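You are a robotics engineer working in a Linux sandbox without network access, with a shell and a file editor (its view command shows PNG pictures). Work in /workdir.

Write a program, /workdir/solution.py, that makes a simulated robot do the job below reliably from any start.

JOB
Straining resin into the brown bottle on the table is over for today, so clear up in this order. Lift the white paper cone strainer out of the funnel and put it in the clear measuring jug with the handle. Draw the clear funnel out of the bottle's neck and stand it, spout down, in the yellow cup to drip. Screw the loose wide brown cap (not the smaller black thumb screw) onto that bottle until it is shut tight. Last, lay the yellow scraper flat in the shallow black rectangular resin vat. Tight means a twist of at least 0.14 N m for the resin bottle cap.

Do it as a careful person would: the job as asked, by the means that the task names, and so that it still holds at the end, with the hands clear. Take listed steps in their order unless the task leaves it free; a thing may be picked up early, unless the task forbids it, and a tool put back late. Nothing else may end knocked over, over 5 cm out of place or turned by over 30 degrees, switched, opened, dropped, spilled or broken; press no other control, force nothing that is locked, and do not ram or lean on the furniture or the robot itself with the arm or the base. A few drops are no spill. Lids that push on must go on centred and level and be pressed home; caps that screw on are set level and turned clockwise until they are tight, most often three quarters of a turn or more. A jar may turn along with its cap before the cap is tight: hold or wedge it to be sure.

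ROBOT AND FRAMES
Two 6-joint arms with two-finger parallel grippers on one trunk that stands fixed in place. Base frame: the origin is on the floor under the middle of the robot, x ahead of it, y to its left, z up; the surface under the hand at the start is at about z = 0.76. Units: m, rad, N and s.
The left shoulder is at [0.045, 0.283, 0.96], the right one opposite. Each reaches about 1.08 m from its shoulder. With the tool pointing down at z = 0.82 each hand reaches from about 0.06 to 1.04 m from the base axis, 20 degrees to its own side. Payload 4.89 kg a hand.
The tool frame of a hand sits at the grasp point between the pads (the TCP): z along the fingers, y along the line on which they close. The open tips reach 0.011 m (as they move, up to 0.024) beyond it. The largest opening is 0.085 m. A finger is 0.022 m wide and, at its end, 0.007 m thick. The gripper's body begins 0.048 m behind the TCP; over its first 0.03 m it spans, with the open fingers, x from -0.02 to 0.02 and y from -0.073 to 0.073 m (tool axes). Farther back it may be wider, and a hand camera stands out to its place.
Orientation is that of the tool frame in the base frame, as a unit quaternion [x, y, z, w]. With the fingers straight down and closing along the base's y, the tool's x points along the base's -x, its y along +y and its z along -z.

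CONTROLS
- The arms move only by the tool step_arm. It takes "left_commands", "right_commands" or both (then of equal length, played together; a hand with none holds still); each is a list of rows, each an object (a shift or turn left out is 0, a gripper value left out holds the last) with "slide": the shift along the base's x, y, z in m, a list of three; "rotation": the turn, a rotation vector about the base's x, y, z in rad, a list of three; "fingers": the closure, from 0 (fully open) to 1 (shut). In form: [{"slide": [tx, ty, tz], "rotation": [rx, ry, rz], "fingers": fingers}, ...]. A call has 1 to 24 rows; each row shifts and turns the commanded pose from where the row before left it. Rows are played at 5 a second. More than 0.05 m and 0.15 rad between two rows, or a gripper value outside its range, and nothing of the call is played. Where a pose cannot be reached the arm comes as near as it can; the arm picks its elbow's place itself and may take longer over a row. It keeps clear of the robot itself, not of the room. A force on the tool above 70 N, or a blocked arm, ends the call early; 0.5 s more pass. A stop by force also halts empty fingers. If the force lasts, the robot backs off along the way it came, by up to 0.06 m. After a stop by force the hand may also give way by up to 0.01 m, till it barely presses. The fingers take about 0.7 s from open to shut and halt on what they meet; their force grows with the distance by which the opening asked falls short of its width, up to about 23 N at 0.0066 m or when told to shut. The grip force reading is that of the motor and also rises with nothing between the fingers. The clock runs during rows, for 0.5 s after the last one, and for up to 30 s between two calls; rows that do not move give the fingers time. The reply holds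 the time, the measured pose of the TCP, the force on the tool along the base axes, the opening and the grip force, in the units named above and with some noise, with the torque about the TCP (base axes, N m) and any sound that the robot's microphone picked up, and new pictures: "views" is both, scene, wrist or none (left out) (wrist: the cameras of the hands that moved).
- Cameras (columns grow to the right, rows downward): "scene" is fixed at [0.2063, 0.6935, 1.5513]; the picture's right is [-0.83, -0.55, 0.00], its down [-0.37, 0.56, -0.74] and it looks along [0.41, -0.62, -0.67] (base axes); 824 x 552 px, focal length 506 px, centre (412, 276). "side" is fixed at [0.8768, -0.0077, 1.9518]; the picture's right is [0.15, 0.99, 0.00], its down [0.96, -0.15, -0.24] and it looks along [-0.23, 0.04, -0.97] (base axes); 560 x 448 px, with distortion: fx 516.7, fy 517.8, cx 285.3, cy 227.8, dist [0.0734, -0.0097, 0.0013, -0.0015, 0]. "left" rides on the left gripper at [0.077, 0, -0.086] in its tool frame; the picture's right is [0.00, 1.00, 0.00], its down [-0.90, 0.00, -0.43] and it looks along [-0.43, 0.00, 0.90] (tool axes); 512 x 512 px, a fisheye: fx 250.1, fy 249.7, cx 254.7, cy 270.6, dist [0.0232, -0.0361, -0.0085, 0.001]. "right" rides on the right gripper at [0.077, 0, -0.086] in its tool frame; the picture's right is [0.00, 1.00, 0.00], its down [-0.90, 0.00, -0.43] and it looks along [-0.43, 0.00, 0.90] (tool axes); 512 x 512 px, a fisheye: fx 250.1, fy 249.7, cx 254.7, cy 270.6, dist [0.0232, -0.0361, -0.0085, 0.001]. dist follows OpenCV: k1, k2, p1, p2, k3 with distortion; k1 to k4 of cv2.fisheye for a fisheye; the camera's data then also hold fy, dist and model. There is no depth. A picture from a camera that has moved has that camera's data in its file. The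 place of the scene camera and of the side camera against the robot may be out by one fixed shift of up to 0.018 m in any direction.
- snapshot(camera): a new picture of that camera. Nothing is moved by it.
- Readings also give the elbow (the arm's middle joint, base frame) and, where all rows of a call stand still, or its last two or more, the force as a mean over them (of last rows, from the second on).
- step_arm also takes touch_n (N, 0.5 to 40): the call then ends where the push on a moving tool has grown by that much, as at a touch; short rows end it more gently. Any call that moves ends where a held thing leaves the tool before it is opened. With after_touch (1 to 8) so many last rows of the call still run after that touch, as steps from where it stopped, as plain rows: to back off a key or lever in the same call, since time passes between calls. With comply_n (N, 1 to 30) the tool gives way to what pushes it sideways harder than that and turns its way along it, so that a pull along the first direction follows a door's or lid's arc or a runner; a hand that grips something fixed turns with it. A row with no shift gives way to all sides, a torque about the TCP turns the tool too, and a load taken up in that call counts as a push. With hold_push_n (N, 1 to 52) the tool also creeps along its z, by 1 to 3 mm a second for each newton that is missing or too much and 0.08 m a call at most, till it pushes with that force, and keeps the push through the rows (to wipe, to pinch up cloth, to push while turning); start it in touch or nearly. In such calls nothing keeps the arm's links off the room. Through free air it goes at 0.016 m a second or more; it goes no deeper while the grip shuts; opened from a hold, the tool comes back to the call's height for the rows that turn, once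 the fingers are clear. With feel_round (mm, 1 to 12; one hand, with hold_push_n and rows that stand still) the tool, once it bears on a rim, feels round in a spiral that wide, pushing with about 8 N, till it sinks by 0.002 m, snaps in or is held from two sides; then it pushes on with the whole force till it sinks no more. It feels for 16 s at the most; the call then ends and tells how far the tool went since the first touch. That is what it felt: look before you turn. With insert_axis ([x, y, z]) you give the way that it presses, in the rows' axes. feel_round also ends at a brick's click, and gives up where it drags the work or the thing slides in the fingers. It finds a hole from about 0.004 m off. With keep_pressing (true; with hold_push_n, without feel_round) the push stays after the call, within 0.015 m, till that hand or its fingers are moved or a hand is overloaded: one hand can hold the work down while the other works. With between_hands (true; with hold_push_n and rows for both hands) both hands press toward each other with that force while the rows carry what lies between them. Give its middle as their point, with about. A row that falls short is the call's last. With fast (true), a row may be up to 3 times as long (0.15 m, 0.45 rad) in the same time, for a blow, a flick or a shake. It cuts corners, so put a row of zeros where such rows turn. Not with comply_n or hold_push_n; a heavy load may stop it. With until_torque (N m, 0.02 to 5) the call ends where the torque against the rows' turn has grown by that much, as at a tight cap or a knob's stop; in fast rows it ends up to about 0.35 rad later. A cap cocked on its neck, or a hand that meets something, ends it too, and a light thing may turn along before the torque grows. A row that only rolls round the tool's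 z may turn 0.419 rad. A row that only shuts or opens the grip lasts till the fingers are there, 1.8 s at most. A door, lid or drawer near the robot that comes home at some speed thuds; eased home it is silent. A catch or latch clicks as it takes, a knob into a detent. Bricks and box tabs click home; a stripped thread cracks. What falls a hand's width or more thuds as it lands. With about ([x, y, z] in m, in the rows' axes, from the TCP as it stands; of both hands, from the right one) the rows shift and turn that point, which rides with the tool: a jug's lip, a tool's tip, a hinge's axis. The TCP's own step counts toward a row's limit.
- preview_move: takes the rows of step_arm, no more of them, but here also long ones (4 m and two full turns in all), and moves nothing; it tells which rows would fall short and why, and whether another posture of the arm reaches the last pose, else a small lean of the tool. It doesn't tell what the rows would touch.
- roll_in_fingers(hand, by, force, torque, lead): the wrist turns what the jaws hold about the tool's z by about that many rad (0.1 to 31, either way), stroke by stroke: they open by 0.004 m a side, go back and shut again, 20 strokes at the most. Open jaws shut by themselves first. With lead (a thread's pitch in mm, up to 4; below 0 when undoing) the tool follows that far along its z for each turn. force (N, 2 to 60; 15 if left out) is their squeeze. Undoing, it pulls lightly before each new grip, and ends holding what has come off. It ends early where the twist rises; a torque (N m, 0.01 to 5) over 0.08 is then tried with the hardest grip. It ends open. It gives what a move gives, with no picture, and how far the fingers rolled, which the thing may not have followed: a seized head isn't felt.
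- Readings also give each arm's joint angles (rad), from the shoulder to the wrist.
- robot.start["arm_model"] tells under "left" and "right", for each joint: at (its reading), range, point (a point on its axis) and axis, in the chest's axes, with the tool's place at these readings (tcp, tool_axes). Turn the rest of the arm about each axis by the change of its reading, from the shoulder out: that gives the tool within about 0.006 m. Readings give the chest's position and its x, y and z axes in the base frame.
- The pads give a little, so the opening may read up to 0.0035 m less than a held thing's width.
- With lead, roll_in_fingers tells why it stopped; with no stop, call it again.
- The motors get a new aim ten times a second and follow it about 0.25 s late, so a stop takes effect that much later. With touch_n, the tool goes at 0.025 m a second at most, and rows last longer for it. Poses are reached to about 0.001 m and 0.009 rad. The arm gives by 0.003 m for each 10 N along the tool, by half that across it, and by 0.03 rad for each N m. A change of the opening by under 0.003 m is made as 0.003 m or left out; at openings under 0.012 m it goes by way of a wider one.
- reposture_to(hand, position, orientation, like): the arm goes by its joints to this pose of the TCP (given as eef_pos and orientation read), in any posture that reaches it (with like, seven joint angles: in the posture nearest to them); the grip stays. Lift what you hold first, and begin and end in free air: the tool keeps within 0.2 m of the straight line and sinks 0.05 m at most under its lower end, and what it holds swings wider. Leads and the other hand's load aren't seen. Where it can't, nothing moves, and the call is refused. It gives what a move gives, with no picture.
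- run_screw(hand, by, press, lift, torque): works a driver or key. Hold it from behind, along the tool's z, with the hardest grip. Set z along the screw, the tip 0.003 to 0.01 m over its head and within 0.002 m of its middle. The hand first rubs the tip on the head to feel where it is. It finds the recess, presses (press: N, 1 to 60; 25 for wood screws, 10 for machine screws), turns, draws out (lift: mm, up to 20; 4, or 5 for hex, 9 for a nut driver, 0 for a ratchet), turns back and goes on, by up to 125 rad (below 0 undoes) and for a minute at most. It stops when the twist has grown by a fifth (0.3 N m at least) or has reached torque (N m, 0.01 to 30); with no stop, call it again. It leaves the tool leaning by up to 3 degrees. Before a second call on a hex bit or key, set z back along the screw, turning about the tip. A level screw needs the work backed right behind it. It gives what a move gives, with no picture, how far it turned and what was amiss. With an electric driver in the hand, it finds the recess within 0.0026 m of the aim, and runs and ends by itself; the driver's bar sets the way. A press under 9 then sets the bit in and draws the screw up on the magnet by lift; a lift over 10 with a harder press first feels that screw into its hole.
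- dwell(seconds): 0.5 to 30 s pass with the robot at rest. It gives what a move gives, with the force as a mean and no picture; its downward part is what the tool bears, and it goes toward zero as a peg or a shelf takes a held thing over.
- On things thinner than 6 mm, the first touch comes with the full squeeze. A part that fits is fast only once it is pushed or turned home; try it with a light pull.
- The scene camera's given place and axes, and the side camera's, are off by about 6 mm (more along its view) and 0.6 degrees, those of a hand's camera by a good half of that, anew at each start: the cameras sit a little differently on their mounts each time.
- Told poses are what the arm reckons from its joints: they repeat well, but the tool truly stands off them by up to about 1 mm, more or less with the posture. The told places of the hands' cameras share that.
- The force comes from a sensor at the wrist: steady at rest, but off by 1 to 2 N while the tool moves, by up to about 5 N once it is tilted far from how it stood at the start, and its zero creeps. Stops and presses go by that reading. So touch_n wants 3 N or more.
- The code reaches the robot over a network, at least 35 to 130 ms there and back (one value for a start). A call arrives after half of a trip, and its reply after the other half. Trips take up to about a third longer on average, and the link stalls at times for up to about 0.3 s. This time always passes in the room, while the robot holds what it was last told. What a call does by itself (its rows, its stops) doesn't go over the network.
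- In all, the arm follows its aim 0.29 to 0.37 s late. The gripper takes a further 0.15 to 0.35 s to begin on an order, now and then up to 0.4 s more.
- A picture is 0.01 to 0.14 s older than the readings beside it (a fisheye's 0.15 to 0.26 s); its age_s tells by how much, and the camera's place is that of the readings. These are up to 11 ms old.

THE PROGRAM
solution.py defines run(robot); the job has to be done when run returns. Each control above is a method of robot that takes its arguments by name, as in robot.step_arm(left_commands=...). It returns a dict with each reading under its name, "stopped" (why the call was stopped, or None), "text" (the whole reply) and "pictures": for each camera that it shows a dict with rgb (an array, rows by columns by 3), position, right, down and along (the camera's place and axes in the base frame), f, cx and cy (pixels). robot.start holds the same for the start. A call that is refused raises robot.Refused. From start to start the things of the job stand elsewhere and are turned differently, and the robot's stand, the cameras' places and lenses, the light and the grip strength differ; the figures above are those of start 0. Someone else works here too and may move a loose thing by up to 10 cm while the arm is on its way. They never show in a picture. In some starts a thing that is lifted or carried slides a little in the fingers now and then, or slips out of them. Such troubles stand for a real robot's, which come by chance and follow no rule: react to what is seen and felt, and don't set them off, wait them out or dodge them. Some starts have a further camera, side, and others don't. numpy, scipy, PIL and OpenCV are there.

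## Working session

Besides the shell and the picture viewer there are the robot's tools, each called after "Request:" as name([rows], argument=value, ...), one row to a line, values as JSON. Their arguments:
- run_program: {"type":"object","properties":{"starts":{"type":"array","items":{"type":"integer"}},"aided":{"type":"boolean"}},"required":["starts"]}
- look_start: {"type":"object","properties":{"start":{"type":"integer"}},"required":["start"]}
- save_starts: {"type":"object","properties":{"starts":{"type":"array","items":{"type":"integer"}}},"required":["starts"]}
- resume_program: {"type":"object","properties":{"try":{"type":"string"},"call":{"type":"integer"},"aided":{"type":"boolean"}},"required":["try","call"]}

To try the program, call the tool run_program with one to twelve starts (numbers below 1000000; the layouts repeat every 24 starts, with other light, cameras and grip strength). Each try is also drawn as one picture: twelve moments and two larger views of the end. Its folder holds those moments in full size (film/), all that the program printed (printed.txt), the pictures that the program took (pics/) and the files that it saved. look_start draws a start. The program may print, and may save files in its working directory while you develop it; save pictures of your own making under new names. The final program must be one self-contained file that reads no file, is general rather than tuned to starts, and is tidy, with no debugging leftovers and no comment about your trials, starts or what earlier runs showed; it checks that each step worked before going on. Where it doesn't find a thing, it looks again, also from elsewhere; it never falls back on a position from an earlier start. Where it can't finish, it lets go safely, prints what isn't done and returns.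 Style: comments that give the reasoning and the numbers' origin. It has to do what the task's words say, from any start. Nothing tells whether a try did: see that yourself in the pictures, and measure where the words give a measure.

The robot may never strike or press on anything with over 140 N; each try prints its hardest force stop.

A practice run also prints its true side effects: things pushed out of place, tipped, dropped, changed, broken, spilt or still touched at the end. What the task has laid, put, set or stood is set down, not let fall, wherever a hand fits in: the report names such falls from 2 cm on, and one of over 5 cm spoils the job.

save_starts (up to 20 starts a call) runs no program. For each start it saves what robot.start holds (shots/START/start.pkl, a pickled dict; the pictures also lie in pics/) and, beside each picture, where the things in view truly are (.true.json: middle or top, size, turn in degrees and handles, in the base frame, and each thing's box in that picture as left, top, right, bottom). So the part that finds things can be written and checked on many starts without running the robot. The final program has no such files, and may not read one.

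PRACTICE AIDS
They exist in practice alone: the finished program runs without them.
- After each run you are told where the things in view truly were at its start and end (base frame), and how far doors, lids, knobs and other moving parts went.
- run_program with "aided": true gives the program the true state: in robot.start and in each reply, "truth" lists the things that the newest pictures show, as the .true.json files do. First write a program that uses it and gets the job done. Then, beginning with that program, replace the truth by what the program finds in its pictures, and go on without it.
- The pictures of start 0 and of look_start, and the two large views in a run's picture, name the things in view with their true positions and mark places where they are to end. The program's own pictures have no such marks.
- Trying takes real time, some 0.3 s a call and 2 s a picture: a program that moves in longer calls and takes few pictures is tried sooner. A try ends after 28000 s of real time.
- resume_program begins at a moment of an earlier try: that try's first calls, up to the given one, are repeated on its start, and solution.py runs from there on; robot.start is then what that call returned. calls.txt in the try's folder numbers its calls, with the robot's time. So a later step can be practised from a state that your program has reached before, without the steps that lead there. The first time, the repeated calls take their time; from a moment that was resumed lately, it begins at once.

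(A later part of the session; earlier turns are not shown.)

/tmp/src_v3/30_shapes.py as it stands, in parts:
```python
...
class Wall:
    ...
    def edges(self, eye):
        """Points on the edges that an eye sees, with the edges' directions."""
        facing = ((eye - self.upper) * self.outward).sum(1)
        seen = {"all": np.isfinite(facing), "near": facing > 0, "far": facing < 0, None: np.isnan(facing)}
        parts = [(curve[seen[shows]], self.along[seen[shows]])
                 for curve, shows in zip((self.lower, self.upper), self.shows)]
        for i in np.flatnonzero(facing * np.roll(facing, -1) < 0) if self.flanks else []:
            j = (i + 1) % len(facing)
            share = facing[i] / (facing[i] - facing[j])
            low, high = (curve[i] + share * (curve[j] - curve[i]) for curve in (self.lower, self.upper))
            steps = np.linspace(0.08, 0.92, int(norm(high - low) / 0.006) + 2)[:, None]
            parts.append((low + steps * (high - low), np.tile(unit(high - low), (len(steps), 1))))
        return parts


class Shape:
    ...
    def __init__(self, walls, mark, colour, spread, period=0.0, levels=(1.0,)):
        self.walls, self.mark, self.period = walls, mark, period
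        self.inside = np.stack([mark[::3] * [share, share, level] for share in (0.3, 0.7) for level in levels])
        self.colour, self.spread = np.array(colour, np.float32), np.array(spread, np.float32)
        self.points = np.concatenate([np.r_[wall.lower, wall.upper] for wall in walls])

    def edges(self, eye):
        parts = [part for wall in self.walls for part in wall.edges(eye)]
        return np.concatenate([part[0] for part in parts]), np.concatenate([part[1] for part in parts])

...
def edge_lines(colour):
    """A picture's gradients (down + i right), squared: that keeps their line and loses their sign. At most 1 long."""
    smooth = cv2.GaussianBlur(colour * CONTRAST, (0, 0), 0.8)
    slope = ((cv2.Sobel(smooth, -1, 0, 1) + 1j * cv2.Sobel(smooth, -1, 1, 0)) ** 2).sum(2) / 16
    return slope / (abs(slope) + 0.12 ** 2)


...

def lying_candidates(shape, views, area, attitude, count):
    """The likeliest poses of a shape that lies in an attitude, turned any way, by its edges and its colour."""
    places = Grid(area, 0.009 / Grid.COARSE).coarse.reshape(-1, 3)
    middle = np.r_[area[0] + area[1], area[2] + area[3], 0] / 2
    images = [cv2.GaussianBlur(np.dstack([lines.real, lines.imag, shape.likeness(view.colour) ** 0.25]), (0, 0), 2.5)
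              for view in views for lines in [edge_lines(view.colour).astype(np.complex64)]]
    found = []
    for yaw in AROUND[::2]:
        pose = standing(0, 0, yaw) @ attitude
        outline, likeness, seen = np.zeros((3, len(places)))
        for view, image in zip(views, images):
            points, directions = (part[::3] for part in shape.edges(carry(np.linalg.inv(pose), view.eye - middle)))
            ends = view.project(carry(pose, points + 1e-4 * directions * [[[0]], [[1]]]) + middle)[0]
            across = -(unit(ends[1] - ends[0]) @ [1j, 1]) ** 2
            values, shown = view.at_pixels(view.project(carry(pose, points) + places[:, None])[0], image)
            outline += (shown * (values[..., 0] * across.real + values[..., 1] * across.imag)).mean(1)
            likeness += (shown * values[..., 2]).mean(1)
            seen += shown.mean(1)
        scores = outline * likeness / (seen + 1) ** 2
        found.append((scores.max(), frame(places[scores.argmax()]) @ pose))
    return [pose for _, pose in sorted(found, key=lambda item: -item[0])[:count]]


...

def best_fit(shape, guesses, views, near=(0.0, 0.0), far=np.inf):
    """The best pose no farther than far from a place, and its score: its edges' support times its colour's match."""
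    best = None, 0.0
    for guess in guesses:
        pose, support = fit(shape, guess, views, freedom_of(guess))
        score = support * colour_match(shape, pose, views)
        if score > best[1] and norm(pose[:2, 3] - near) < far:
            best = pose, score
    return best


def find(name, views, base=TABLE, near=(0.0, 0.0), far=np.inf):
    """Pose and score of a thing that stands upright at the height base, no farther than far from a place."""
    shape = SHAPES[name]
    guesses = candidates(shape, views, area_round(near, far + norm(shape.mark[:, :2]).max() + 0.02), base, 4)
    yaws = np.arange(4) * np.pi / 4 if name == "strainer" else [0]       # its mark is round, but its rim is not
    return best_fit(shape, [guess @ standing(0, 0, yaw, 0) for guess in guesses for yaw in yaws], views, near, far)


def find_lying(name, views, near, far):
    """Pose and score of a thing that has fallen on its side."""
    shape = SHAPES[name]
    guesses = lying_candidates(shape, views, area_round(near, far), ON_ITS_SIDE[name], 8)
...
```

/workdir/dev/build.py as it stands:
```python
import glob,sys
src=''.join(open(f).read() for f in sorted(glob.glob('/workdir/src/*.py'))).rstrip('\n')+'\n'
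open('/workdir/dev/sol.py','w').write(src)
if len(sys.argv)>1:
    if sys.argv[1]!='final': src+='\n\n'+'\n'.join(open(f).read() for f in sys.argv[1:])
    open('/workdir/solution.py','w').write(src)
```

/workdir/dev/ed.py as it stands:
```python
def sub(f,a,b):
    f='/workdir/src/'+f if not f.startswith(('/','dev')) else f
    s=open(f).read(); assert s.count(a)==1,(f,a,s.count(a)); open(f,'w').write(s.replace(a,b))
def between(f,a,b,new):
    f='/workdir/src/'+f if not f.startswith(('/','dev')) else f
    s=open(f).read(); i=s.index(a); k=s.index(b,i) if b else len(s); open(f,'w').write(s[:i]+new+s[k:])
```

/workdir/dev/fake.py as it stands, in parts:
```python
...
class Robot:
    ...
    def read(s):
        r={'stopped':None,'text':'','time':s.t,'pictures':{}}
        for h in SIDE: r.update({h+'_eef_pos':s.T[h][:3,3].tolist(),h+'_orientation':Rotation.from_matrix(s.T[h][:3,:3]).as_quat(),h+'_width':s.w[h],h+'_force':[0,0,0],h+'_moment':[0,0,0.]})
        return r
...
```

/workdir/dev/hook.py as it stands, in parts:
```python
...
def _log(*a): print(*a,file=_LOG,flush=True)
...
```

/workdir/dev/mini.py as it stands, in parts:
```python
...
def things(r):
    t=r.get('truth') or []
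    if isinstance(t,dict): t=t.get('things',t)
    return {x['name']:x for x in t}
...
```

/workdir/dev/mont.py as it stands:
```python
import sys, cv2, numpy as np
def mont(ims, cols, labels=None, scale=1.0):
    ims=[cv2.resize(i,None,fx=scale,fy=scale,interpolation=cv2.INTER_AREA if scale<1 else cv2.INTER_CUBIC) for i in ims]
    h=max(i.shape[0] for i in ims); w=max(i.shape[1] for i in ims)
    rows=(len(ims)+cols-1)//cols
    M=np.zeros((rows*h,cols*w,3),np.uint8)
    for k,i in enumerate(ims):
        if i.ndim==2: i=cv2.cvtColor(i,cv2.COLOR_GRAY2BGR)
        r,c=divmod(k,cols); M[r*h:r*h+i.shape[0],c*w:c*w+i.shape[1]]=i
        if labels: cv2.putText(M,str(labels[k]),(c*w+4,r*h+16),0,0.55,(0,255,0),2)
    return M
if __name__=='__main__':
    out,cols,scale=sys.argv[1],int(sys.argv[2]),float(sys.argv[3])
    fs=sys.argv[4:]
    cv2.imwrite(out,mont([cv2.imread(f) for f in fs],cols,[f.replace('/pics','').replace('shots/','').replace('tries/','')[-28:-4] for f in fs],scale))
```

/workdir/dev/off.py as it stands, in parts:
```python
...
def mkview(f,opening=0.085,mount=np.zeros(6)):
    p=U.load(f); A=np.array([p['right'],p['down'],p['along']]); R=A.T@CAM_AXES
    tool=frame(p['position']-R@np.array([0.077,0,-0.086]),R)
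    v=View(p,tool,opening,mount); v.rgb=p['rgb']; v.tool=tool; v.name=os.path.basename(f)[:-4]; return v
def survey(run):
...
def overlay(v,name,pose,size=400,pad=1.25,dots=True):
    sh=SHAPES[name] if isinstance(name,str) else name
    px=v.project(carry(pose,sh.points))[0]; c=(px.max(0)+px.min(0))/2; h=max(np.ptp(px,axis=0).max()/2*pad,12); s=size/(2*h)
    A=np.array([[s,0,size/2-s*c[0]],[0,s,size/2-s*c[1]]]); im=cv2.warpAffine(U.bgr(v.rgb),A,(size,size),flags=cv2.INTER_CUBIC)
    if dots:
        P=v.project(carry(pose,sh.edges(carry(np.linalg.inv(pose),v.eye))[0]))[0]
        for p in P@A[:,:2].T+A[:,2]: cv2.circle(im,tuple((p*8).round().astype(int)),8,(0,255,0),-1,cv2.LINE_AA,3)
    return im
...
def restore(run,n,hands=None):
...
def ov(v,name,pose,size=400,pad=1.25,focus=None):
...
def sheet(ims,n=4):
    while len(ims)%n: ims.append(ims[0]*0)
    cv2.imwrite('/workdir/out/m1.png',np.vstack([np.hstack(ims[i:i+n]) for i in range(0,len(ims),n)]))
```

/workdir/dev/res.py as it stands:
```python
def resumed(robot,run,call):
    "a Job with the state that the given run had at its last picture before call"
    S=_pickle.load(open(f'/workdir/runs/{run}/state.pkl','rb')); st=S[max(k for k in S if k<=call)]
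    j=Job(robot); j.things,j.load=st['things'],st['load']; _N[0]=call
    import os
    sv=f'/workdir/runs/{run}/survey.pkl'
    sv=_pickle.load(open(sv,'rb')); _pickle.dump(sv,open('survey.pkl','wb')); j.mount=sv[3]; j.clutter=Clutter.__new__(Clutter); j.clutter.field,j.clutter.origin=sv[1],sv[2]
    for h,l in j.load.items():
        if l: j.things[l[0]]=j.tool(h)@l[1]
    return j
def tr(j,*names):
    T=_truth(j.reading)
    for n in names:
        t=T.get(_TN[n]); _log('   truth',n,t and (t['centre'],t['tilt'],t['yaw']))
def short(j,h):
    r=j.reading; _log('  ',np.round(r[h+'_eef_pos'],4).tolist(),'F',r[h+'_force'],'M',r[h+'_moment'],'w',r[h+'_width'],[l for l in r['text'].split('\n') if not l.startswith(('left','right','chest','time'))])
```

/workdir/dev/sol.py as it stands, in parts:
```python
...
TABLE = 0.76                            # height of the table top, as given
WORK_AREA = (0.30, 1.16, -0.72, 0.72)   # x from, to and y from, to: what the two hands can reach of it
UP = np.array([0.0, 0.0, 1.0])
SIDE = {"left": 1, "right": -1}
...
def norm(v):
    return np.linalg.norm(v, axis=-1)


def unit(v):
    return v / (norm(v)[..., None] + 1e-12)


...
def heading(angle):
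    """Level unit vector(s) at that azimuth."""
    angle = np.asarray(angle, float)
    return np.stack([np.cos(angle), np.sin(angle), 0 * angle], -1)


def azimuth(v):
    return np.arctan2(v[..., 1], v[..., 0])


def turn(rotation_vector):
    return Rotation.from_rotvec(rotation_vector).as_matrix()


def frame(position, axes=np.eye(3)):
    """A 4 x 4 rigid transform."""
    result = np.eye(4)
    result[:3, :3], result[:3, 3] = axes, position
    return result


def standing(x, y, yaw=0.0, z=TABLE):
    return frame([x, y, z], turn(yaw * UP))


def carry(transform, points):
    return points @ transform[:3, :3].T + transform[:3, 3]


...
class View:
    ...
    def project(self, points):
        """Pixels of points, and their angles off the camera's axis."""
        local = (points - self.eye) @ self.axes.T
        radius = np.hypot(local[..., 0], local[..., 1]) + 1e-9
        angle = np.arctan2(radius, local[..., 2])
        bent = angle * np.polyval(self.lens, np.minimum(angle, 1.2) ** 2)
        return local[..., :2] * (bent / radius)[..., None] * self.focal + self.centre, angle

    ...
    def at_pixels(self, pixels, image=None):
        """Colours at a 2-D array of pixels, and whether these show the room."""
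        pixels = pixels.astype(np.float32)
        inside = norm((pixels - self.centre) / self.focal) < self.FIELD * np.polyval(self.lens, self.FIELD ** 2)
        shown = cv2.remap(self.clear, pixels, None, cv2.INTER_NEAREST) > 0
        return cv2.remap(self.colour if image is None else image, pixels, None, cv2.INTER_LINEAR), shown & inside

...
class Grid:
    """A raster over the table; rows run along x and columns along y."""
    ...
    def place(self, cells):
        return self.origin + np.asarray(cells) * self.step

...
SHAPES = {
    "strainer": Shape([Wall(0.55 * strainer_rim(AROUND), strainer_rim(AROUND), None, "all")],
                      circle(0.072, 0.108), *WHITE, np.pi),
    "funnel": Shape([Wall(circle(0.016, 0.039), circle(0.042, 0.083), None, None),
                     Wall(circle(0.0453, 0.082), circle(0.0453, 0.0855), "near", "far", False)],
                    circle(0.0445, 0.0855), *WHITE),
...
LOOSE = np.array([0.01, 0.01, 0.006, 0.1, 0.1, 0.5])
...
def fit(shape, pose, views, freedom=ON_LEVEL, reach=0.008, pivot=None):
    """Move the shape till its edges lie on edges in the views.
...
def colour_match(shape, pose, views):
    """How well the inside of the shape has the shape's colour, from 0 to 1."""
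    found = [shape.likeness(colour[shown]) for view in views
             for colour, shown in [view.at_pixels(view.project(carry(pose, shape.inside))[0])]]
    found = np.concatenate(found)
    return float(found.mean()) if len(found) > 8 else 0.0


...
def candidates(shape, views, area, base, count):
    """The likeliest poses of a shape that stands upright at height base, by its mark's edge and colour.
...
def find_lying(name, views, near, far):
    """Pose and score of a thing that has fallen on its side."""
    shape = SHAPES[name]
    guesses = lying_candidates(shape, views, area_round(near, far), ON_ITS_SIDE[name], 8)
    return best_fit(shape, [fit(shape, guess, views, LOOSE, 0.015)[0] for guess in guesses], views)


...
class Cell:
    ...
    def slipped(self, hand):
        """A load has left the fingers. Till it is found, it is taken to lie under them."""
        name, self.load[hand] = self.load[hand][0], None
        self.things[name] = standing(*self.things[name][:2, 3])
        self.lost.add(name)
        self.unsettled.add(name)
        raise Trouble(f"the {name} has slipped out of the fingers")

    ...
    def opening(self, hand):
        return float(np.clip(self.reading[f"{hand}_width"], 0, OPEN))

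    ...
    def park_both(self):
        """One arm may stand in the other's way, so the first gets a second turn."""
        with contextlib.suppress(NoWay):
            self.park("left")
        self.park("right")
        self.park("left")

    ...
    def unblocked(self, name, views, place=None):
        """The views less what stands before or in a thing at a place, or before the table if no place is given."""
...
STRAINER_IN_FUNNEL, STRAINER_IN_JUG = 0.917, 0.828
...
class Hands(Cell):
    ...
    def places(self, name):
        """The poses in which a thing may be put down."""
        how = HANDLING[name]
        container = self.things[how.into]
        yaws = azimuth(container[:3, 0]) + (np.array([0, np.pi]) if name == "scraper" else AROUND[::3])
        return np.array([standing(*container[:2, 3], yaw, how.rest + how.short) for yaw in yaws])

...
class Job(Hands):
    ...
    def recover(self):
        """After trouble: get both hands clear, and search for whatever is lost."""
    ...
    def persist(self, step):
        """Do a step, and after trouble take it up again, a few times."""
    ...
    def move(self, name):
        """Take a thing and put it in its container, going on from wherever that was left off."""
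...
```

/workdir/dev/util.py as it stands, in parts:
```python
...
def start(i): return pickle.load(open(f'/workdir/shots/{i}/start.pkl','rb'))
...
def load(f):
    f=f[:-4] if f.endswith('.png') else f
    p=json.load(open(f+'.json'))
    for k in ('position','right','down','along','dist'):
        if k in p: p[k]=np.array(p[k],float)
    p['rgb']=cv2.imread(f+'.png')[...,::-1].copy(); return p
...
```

```bash
cd /workdir; cat > /tmp/t.py <<'EOF'
exec(open('dev/off.py').read())
run='022_start18'
V=[]
sv=pickle.load(open(f'runs/{run}/survey.pkl','rb'))
V=[mkview(f,0.085,sv[3][h]) for h in SIDE for f in sorted(glob.glob(f'runs/{run}/pics/*_{h}.png'))[:6]]
print({n:p[:3,3].round(3).tolist() for n,p in sv[0].items()})
sh=SHAPES['strainer']
for g in candidates(sh,V,WORK_AREA,STRAINER_IN_FUNNEL,4):
    for yaw in np.arange(4)*np.pi/4:
        p,s=fit(sh,g@standing(0,0,yaw,0),V,LOOSE); print(g[:2,3].round(3),p[:3,3].round(3),round(np.degrees(azimuth(p[:3,0]))),round(s,2),round(colour_match(sh,p,V),2))
true=standing(0.842,0.046,np.radians(-106),0.917)
print(fit(sh,true,V,LOOSE)[1])
sheet([ov(v,'strainer',true,250,1.6) for v in V]+[ov(v,'strainer',sv[0]['strainer'],250,1.6) for v in V[6:]],6)
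EOF
python /tmp/t.py
```

```text
{'lamp': [1.03, -0.193, 1.199], 'lamp stand': [1.2, -0.193, 1.199], 'strainer': [0.913, -0.598, 0.914], 'funnel': [0.913, -0.598, 0.888], 'bottle': [0.913, -0.598, 0.76], 'cup': [0.476, -0.14, 0.76], 'jug': [0.516, 0.513, 0.76], 'vat': [0.869, -0.265, 0.76], 'scraper': [0.745, -0.013, 0.76], 'cap': [0.88, -0.088, 0.76]}
[0.87 0.04] [0.867 0.04  0.92 ] 1 0.27 0.97
[0.87 0.04] [0.861 0.047 0.916] 46 0.33 0.97
[0.87 0.04] [0.856 0.042 0.918] 92 0.35 0.97
[0.87 0.04] [0.869 0.048 0.921] 132 0.28 0.96
[0.854 0.024] [0.864 0.019 0.918] -9 0.33 0.96
[0.854 0.024] [0.853 0.027 0.917] 40 0.28 0.96
[0.854 0.024] [0.847 0.029 0.917] 105 0.37 0.97
[0.854 0.024] [0.85  0.021 0.917] 130 0.39 0.96
[ 0.774 -0.626] [ 0.781 -0.621  0.922] 2 0.24 0.57
[ 0.774 -0.626] [ 0.774 -0.623  0.915] 40 0.21 0.56
[ 0.774 -0.626] [ 0.775 -0.623  0.915] 101 0.25 0.58
[ 0.774 -0.626] [ 0.775 -0.627  0.917] 121 0.26 0.54
[ 0.91  -0.598] [ 0.913 -0.597  0.914] 6 0.32 0.94
[ 0.91  -0.598] [ 0.911 -0.592  0.915] 16 0.32 0.94
[ 0.91  -0.598] [ 0.905 -0.597  0.919] 90 0.24 0.93
[ 0.91  -0.598] [ 0.91  -0.597  0.918] 160 0.25 0.93
0.7480069398880005
```

View /workdir/out/m1.png

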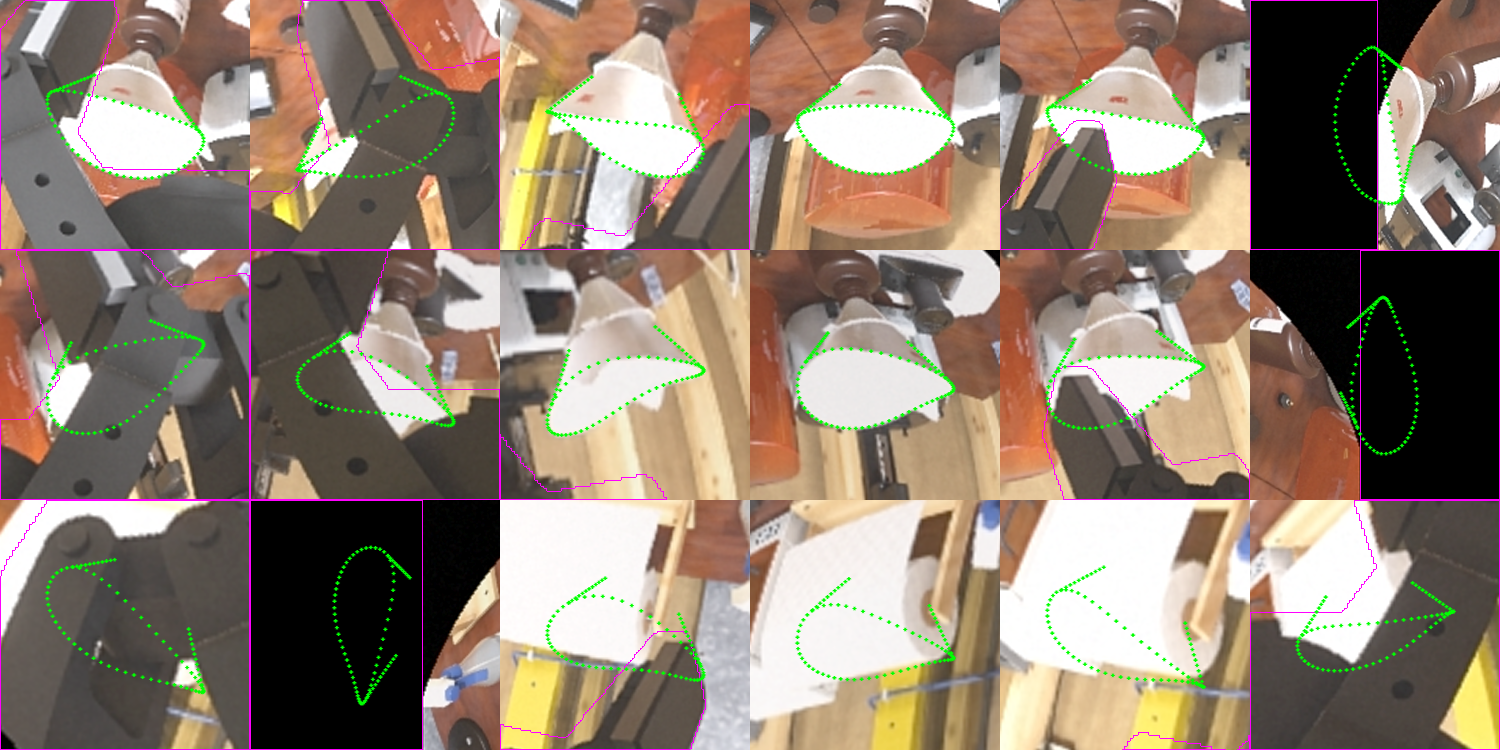

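```bash
cd /workdir; grep -B3 -h "slipped out" runs/021_*/log.txt | cut -c1-200 | head -40; python - <<'EOF'
import pickle,glob,numpy as np
for r in sorted(glob.glob('/workdir/runs/021_*')):
    L=[l for l in open(r+'/log.txt') if 'slipped out' in l]
    if L:
        n=int(L[0].split()[0][1:]); print(r,n); print(''.join(l[:260]+'\n' for l in open(r+'/calls.txt').read().split('\n')[n-1:n+1]))
EOF
```

```text
#14 t48 watch (right [0.85, 0.05, 0.96] 0.200) -> None  
#17 t56 funnel_seated () -> True [0.888, 0.981] [0.67 0.42 0.   0.  ] 
#19 t58 check_load (left) -> 0.686 strainer [0.854, 0.043, 0.99] tilt 2 yaw 141 | err [4, 4, 7] tilt 4 yaw 148.0 w 0.0011 
#21 bring (left 0.097) RAISED Trouble('the strainer has slipped out of the fingers')
#21 put (left) RAISED Trouble('the strainer has slipped out of the fingers')
#21 move (strainer) RAISED Trouble('the strainer has slipped out of the fingers')
--
#12 t40 spot (strainer) -> 0.697 strainer [0.708, 0.158, 0.917] tilt 1 yaw 32 | err [0, 0, 0] tilt 0 yaw -148.0 
#13 t42 grip (left strainer . 0.030) -> True w 0.0017 
#14 t46 watch (right [0.708, 0.159, 0.96] 0.200) -> None  
#17 move (strainer) RAISED Trouble('the strainer has slipped out of the fingers')
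--
#122 t315 spot (scraper) -> 0.637 scraper [0.682, -0.016, 0.76] tilt 0 yaw 108 | err [0, -1, 0] tilt 0 yaw 108.0 
#123 t317 grip (right scraper . 0.050) -> True w 0.0223 cpu 1.3
#125 t319 check_load (right) -> 0.945 scraper [0.681, -0.016, 0.803] tilt 0 yaw 109 | err [-1, -1, 3] tilt 0 yaw 109.0 w 0.0223 
#126 bring (right 0.043) RAISED Trouble('the scraper has slipped out of the fingers')
#126 put (right) RAISED Trouble('the scraper has slipped out of the fingers')
#126 move (scraper) RAISED Trouble('the scraper has slipped out of the fingers')
--
#100 t276 spot (scraper) -> 0.951 scraper [0.775, -0.054, 0.76] tilt 0 yaw 108 | err [0, -1, 0] tilt 0 yaw 108.0 
#102 t280 spot (scraper) -> 0.897 scraper [0.775, -0.054, 0.76] tilt 0 yaw 108 | err [0, -1, 0] tilt 0 yaw 108.0 
#103 t282 grip (left scraper . 0.050) -> True w 0.0224 cpu 1.3
#104 move (scraper) RAISED Trouble('the scraper has slipped out of the fingers')
/workdir/runs/021_start10 21
21 65.2 s step_arm
22 67.9 s step_arm

/workdir/runs/021_start12 17
17 54.2 s step_arm
18 57.8 s step_arm

/workdir/runs/021_start7 104
104 283.0 s step_arm
105 284.8 s step_arm
```

```bash
cd /workdir; cat > /tmp/x.py <<'EOF'
def run(robot):
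    job=resumed(robot,'021_start10',21)
    _log(robot.start['stopped'], job.opening('left'))
    try: job.slipped('left')
    except Trouble: pass
    job.recover()
    job.persist(lambda: job.move('strainer'))
    job.park_both()
EOF
python dev/build.py dev/hook.py dev/res.py /tmp/x.py
```

```text
(no output)
```

Request:
resume_program(try="021_start10", call=21, aided=true)

```text
start 10: the program ran to its end; ended at 138 s after 29 calls; force stops 0; side effects: none; picture: runs/023_start10/film.png
truly, at the start (base frame, m): paint strainer middle [0.85, 0.05, 0.98], turned 145.0 degrees; measuring jug middle [0.559, 0.284, 0.832], turned 79.0 degrees; funnel middle [0.846, 0.052, 0.934], turned 145.0 degrees; plastic beaker top [0.507, 0.061, 0.764], turned -3.0 degrees; grey resin bottle middle [0.85, 0.05, 0.844], turned 104.0 degrees; plastic scraper middle [0.746, 0.014, 0.765], turned -75.0 degrees; vat top [0.837, -0.293, 0.764], turned 14.0 degrees; plastic cup middle [0.507, 0.061, 0.81], turned -3.0 degrees
truly, at the end (base frame, m): paint strainer middle [0.555, 0.273, 0.89], turned 147.0 degrees; measuring jug middle [0.559, 0.284, 0.832], turned 79.0 degrees; funnel middle [0.846, 0.052, 0.934], turned 146.0 degrees; plastic beaker top [0.507, 0.061, 0.764], turned -3.0 degrees; grey resin bottle middle [0.85, 0.049, 0.844], turned 104.0 degrees; plastic scraper middle [0.746, 0.014, 0.765], turned -75.0 degrees; vat top [0.837, -0.293, 0.764], turned 14.0 degrees
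truly, parts that move: spray trigger turns from 0 (shut) to 26 (open) degrees: -0 at the start, -0 to -0 on the way, -0 at the end; easel back leg turns from 0 (shut) to 34 (open) degrees: -0 at the start, -0 to -0 on the way, -0 at the end; printer carriage slides from -88 (shut) to 55 (open) mm: -0 at the start, -0 to -0 on the way, -0 at the end; left vat clamp turns from 0 (shut) to 90 (open) degrees: 0 at the start, 0 to 0 on the way, 0 at the end; lamp swing arm turns from 0 (shut) to 80 (open) degrees: 0 at the start, 0 to 0 on the way, 0 at the end; left table drawer slides from 0 (shut) to 330 (open) mm: 0 at the start, 0 to 0 on the way, 0 at the end; printer power switch slides from 0 (shut) to 9 (open) mm: -0 at the start, -0 to -0 on the way, -0 at the end; printer print button slides from 0 (shut) to 2 (open) mm: -0 at the start, -0 to -0 on the way, -0 at the end
```

```bash
cd /workdir; head -12 runs/023_start10/log.txt | cut -c1-220; cat > /tmp/t.py <<'EOF'
exec(open('dev/off.py').read())
ims=[]
for run,a,c,yaw in (('022_start13',63,(0.876,0.047),-37),('022_start21',66,(0.773,0.047),165)):
    V=[]
    for n in range(a,a+5):
        j,v=restore(run,n); V+=v
    j.lost={'funnel'}
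    VV=j.unblocked('funnel',V)
    p,s=find_lying('funnel',VV,j.things['funnel'][:2,3],0.25); print(p[:3,3],s)
    true=frame([*(np.array(c)-0.0045*heading(np.radians(yaw))[:2]),TABLE+0.0855],turn([np.pi,0,0]))
    true,s=fit(SHAPES['funnel'],true,VV,LOOSE); print(true[:3,3],s,colour_match(SHAPES['funnel'],true,VV))
    ims+=[ov(v,'funnel',p,250,1.6) for v in VV[2:8]]+[ov(v,'funnel',true,250,1.6) for v in VV[2:8]]
sheet(ims,6)
EOF
python /tmp/t.py
```

```text
stopped in row 12 (left hand): the held thing left the tool; the commanded pose is now the measured one 0.0
#27 t82 search (strainer) -> True NOTE strainer [0.724, 0.141, 0.765] tilt 60 yaw -28 | err [-1, -1, 1] tilt 61 yaw 151.0 [(0.78, 0.7), (0.77, 0.7)] cpu 4.5
#27 t82 recover () -> None  cpu 4.7
#27 t82 plan_pick (strainer) -> (0.061 left .)  
#30 t96 spot (strainer) -> 0.846 strainer [0.725, 0.141, 0.766] tilt 61 yaw -29 | err [0, -2, 1] tilt 61 yaw 151.0 
#32 t99 spot (strainer) -> 0.817 strainer [0.726, 0.141, 0.765] tilt 61 yaw -29 | err [0, -2, 1] tilt 61 yaw 151.0 
#34 t103 spot (strainer) -> 0.839 strainer [0.726, 0.14, 0.763] tilt 61 yaw -29 | err [0, -2, -1] tilt 61 yaw 151.0 
#35 t104 grip (left strainer . 0.030) -> True w 0.0034 
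#37 t106 check_load (left) -> 0.802 strainer [0.726, 0.138, 0.805] tilt 59 yaw -30 | err [0, -3, -5] tilt 59 yaw 153.0 w 0.0034 
#39 t117 watch (right [0.556, 0.269, 0.905] 0.450) -> None  
#40 t118 check_load (left) -> 0.735 strainer [0.554, 0.27, 0.932] tilt 1 yaw -36 | err [1, -6, 0] tilt 3 yaw 148.0 w 0.0030 
#40 t118 spot (jug) -> 0.559 jug [0.556, 0.269, 0.76] tilt 0 yaw -0 | err [0, -1, 0] tilt 0 yaw 79.0 
[0.97286745 0.22765319 0.7730851 ] 0.39828158850198925
[0.86237466 0.0440922  0.84804629] 0.785996675491333 0.9164477586746216
[0.94904415 0.13924747 0.78472119] 0.41903482800684344
[0.76816302 0.0456797  0.8492335 ] 0.890173614025116 0.7528355121612549
```

View /workdir/out/m1.png

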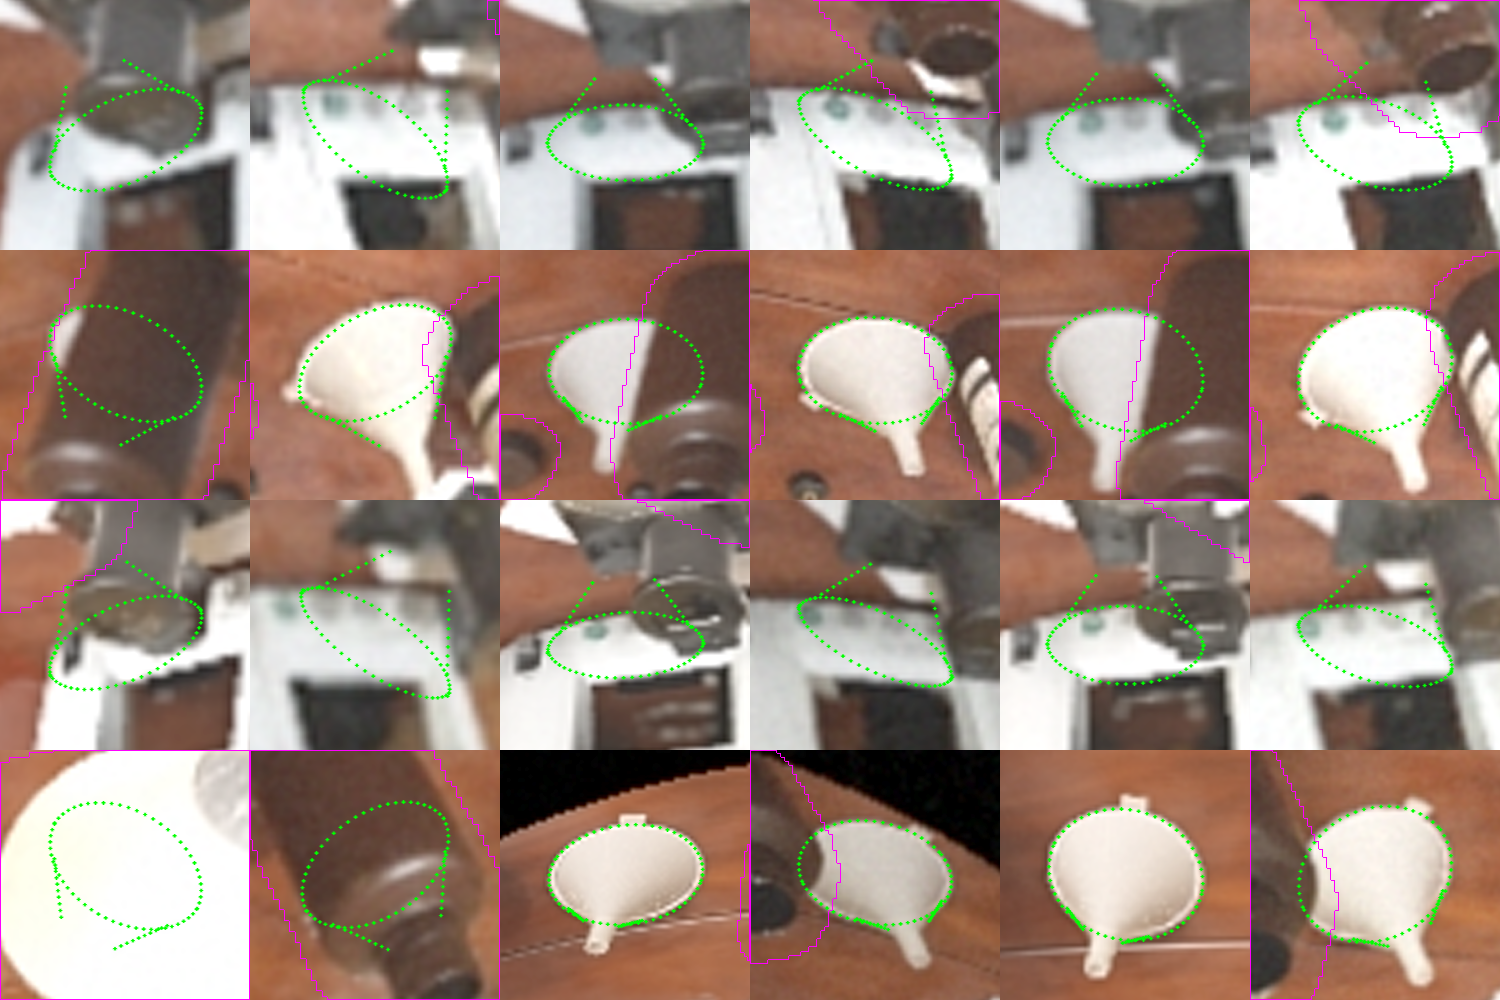

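```bash
cd /workdir; grep -n "cap" runs/022_start22/log.txt | sed -n 1,40p | cut -c1-170 | grep -E "spot|search|check" | head -20; cat > /tmp/t.py <<'EOF'
exec(open('dev/off.py').read())
ims=[]
run='022_start22'
S=pickle.load(open(f'runs/{run}/state.pkl','rb')); print([k for k in S if 110<k<170])
for calls,c in (([123,124,125,126,127,130,132,134],(0.604,0.043)),([156,157,158,159,160,163,165,167],(0.591,0.049))):
    V=[]
    for n in calls:
        if n in S:
            j,v=restore(run,n); V+=v
    p=standing(*c)
    V=[v for v in V if v.at_pixels(v.project(p[None,None,:3,3])[0])[1].all()]
    ims+=[overlay(v,'cap',p,250,1.5,False) for v in (V[:3]+V[-3:])]
sheet(ims,6)
EOF
python /tmp/t.py
```

```text
85:#113 t284 spot (cap) -> 0.743 cap [0.829, -0.088, 0.76] tilt 0 yaw 0 | err [0, 1, 0] tilt 0 yaw -90.0 
86:#115 t287 spot (cap) -> 0.618 cap [0.829, -0.088, 0.76] tilt 0 yaw 0 | err [0, 1, 0] tilt 0 yaw -90.0 
87:#117 t290 spot (cap) -> 0.563 cap [0.829, -0.088, 0.76] tilt 0 yaw 0 | err [0, 1, 0] tilt 0 yaw -90.0 
89:#120 t294 check_load (right) -> 0.669 cap [0.829, -0.087, 0.8] tilt 1 yaw 0 | err [0, 1, 0] tilt 0 yaw -90.0 w 0.0428 
95:#127 t316 search (cap) -> True NOTE cap [0.604, 0.043, 0.76] tilt 0 yaw 0 | err [1, 0, 0] tilt 180 yaw -145.0 [(0.8, 0.45), (0.57, 0.62)] 
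98:#130 t325 spot (cap) -> 0.759 cap [0.602, 0.042, 0.76] tilt 0 yaw 0 | err [-1, -1, 0] tilt 180 yaw -145.0 
99:#132 t328 spot (cap) -> 0.798 cap [0.602, 0.042, 0.76] tilt 0 yaw -0 | err [-1, -1, 0] tilt 180 yaw -145.0 
100:#134 t332 spot (cap) -> 0.776 cap [0.602, 0.043, 0.76] tilt 0 yaw -0 | err [-1, 0, 0] tilt 180 yaw -145.0 
104:#143 t356 search (cap) -> True NOTE cap [0.604, 0.046, 0.76] tilt 0 yaw 0 [(0.8, 0.46), (0.53, 0.46)] 
107:#146 t364 spot (cap) -> 0.805 cap [0.602, 0.045, 0.76] tilt 0 yaw 0 
108:#148 t368 spot (cap) -> 0.821 cap [0.603, 0.046, 0.76] tilt 0 yaw -0 
109:#150 t371 spot (cap) -> 0.749 cap [0.602, 0.046, 0.76] tilt 0 yaw -0 
111:#153 t375 check_load (left) -> 0.812 cap [0.603, 0.047, 0.798] tilt 2 yaw 0 | err [0, 1, -2] tilt 180 yaw -140.0 w 0.0428 
117:#160 t396 search (cap) -> True NOTE cap [0.591, 0.049, 0.76] tilt 0 yaw 0 | err [-1, 0, 0] tilt 0 yaw -67.0 [(0.79, 0.69), (0.54, 0.46)] 
120:#163 t404 spot (cap) -> 0.817 cap [0.59, 0.048, 0.76] tilt 0 yaw 0 | err [-2, -1, 0] tilt 0 yaw -67.0 
121:#165 t407 spot (cap) -> 0.760 cap [0.59, 0.048, 0.76] tilt 0 yaw 0 | err [-2, -1, 0] tilt 0 yaw -67.0 
122:#167 t410 spot (cap) -> 0.783 cap [0.59, 0.048, 0.76] tilt 0 yaw -0 | err [-2, -1, 0] tilt 0 yaw -67.0 
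124:#170 t415 check_load (left) -> 0.813 cap [0.589, 0.049, 0.799] tilt 1 yaw 0 | err [-2, 0, -1] tilt 1 yaw -67.0 w 0.0424 
126:#173 t424 check_load (left) -> 0.774 cap [0.76, 0.061, 0.955] tilt 1 yaw 0 | err [-2, -1, 1] tilt 1 yaw -65.0 w 0.0424 
[113, 115, 117, 120, 123, 124, 125, 126, 127, 130, 132, 134, 139, 140, 141, 142, 143, 146, 148, 150, 153, 156, 157, 158, 159, 160, 163, 165, 167]
```

View /workdir/out/m1.png

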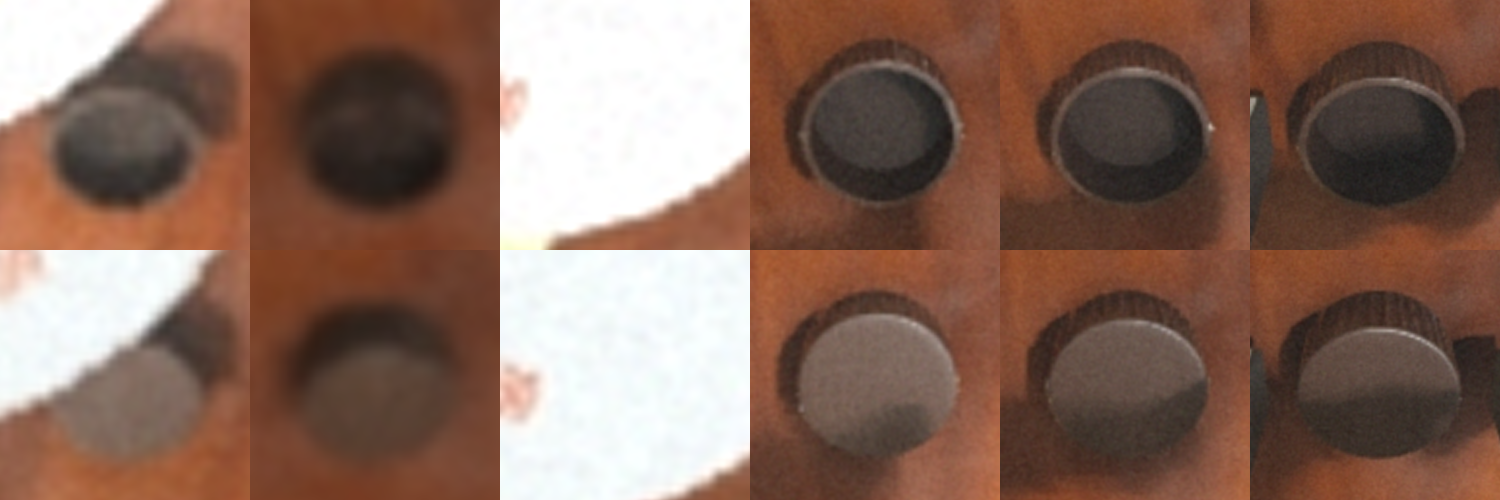

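```bash
cd /workdir; cat > /tmp/e.py <<'EOF'
exec(open('dev/ed.py').read())
between('30_shapes.py','def lying_candidates','def best_fit','''def sweep(shape, views, places, attitude, count):
    """The likeliest poses of a shape in an attitude, turned any way, with its middle over one of the places.

    Slower than candidates, but it asks for no level mark: the shape's edges are tried in the pictures themselves.
    """
    middle, images, found = places.mean(0), [], []
    for view in views:
        lines = edge_lines(view.colour).astype(np.complex64)
        image = np.dstack([lines.real, lines.imag, shape.likeness(view.colour) ** 0.25])    # shade alters the colour
        images.append(cv2.GaussianBlur(image, (0, 0), shape.step / 2 * view.focal[0] / norm(middle - view.eye)))
    period = 2 * np.pi if abs(attitude[2, 2]) < 0.99 else shape.period
    for yaw in np.arange(0, period or 0.1, np.radians(12)):
        pose = standing(0, 0, yaw, 0) @ attitude
        pose[:2, 3] -= carry(pose, shape.points).mean(0)[:2]
        outline, likeness, seen = np.zeros((3, len(places)))
        for view, image in zip(views, images):
            points, directions = (part[::3] for part in shape.edges(carry(np.linalg.inv(pose), view.eye - middle)))
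            ends = view.project(carry(pose, np.array([points, points + 1e-4 * directions])) + middle)[0]
            across = -(unit(ends[1] - ends[0]) @ [1j, 1]) ** 2
            values, shown = view.at_pixels(view.project(carry(pose, points) + places[:, None])[0], image)
            outline += (shown * (values[..., 0] * across.real + values[..., 1] * across.imag)).mean(1)
            likeness += (shown * values[..., 2]).mean(1)
            seen += shown.mean(1)
        scores = outline * likeness / (seen + 1) ** 2
        for _ in range(3):
            best = places[scores.argmax()]
            found.append((scores.max(), frame(best) @ pose))
            scores[norm(places - best) < 0.04] = -1
    return [pose for _, pose in sorted(found, key=lambda item: -item[0])[:count]]


def area_round(near, reach):
    return np.clip(np.repeat(near, 2) + np.array([-reach, reach] * 2), *np.repeat(np.reshape(WORK_AREA, (2, 2)).T, 2, 1))


def places_in(area, step):
    return Grid(area, step / Grid.COARSE).coarse.reshape(-1, 3) + TABLE * UP


''')
between('30_shapes.py','def find(',None,'''def find(name, views, base=TABLE, near=(0.0, 0.0), far=np.inf):
    """Pose and score of a thing that stands upright at the height base, no farther than far from a place."""
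    shape = SHAPES[name]
    if shape.mark is None:
        guesses = sweep(shape, views, places_in(area_round(near, far), shape.step), frame((base - TABLE) * UP), 8)
    else:
        guesses = candidates(shape, views, area_round(near, far + norm(shape.mark[:, :2]).max() + 0.02), base, 4)
    return best_fit(shape, guesses, views, near, far)


''')
sub('30_shapes.py','''    if shape.mark is None:
''','''    if name == "strainer":      # its rim is far from level
''')
sub('30_shapes.py','''        self.points = np.concatenate([np.r_[wall.lower, wall.upper] for wall in walls])
''','''        self.points = np.concatenate([np.r_[wall.lower, wall.upper] for wall in walls])
        self.step = 0.003 + norm(mark[:, :2]).max() / 10        # fine enough for a search not to miss it
''')
sub('30_shapes.py','''        parts = [(curve[seen[shows]], self.along[seen[shows]])
                 for curve, shows in zip((self.lower, self.upper), self.shows)]
''','''        from_below = all(self.shows) and eye[2] < self.lower[0, 2]
        parts = [(curve[seen[shows]], self.along[seen[shows]])
                 for curve, shows in zip((self.lower, self.upper), self.shows[::-1 if from_below else 1])]
''')
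EOF
python /tmp/e.py; cat > /tmp/t.py <<'EOF'
exec(open('dev/off.py').read())
sh=SHAPES['strainer']; seen=set()
for r in sorted(glob.glob('runs/0[12]*/survey.pkl'))[::-1]:
    run=r.split('/')[1]
    if run[4:] in seen or len(glob.glob(f'runs/{run}/pics/00[0-5]_*t.png'))<12 or not open(f'runs/{run}/log.txt').read().count('survey'): continue
    seen.add(run[4:])
    if len(seen)%2!=int(sys.argv[1]): continue
    sv=pickle.load(open(r,'rb'))
    V=[mkview(f,0.085,sv[3][h]) for h in SIDE for f in sorted(glob.glob(f'runs/{run}/pics/*_{h}.png'))[:6]]
    t=time.time(); G=sweep(sh,V,places_in(WORK_AREA,sh.step),frame((STRAINER_IN_FUNNEL-TABLE)*UP),20); t=time.time()-t
    R=[]
    for k,g in enumerate(G):
        p,s=fit(sh,g,V,LOOSE); R.append((s*colour_match(sh,p,V),k,p[:2,3],colour_match(SHAPES['bottle'],standing(*p[:2,3]),V)))
    R.sort(key=lambda x:-x[0]); b=R[0]; o=[x for x in R if norm(x[2]-b[2])>0.05]
    print(run,f'{t:.0f}s',round(b[0],2),b[1],b[2].round(3),round(b[3],2),'was',sv[0]['strainer'][:2,3].round(3),'next',o and (round(o[0][0],2),o[0][1],o[0][2].round(2).tolist(),round(o[0][3],2)),flush=True)
EOF
(python /tmp/t.py 0 > /tmp/a.txt 2>&1 & sleep 2; python /tmp/t.py 1 > /tmp/b.txt 2>&1; wait); cat /tmp/a.txt /tmp/b.txt
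```

```text
(no output)
```

```bash
cd /workdir; ls runs/022_start18/pics | head -14; ls runs/*/survey.pkl | wc -l; sed -i "s#len(glob.glob(f'runs/{run}/pics/00\[0-5\]_\*t.png'))<12#len(glob.glob(f'runs/{run}/pics/*t.png'))<12#" /tmp/t.py; (python /tmp/t.py 0 > /tmp/a.txt 2>&1 & sleep 2; python /tmp/t.py 1 > /tmp/b.txt 2>&1; wait); cat /tmp/a.txt /tmp/b.txt
```

```text
000_left.json
000_left.png
000_right.json
000_right.png
000_scene.json
000_scene.png
000_side.json
000_side.png
001_left.json
001_left.png
001_right.json
001_right.png
002_left.json
002_left.png
37
022_start21 7s 0.7 3 [ 0.709 -0.074] 0.67 was [ 0.709 -0.074] next (0.43, 14, [0.95, -0.68], 0.03)
022_start18 7s 0.72 4 [0.842 0.046] 0.75 was [ 0.913 -0.598] next []
022_start13 7s 0.7 0 [0.825 0.112] 0.75 was [0.825 0.112] next (0.32, 17, [0.85, 0.07], 0.42)
021_start8 7s 0.69 2 [0.686 0.106] 0.63 was [0.687 0.106] next (0.06, 18, [0.78, -0.69], 0.35)
021_start4 7s 0.64 0 [0.728 0.108] 0.64 was [0.728 0.108] next []
021_start12 8s 0.73 0 [0.708 0.159] 0.7 was [0.708 0.159] next (0.33, 15, [0.9, -0.62], 0.04)
021_start10 8s 0.73 4 [0.849 0.05 ] 0.81 was [0.85 0.05] next (0.4, 19, [0.91, -0.63], 0.03)
020_start5 8s 0.7 5 [0.754 0.098] 0.77 was [0.754 0.098] next (0.07, 16, [0.77, -0.67], 0.34)
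018_start1 8s 0.73 0 [0.74  0.118] 0.69 was [0.739 0.118] next []
022_start22 8s 0.73 1 [0.76  0.063] 0.67 was [0.76  0.063] next []
022_start19 7s 0.69 2 [ 0.773 -0.122] 0.77 was [ 0.773 -0.122] next (0.38, 16, [0.91, -0.63], 0.02)
022_start17 7s 0.65 1 [0.734 0.066] 0.71 was [0.734 0.066] next (0.39, 19, [0.91, -0.68], 0.04)
021_start9 8s 0.73 0 [0.729 0.052] 0.66 was [0.727 0.049] next []
021_start7 7s 0.71 3 [ 0.862 -0.191] 0.77 was [ 0.862 -0.191] next (0.28, 19, [0.87, -0.24], 0.27)
021_start2 8s 0.74 4 [0.655 0.124] 0.41 was [0.655 0.124] next (0.31, 18, [0.86, -0.62], 0.02)
021_start11 7s 0.74 1 [ 0.848 -0.001] 0.77 was [ 0.847 -0.002] next []
020_start6 8s 0.73 4 [0.898 0.054] 0.75 was [0.895 0.055] next (0.28, 18, [0.95, -0.65], 0.02)
020_start3 8s 0.62 2 [0.816 0.066] 0.77 was [0.814 0.067] next (0.11, 16, [0.8, -0.72], 0.23)
015_start0 8s 0.73 4 [0.847 0.03 ] 0.82 was [0.846 0.03 ] next []
```

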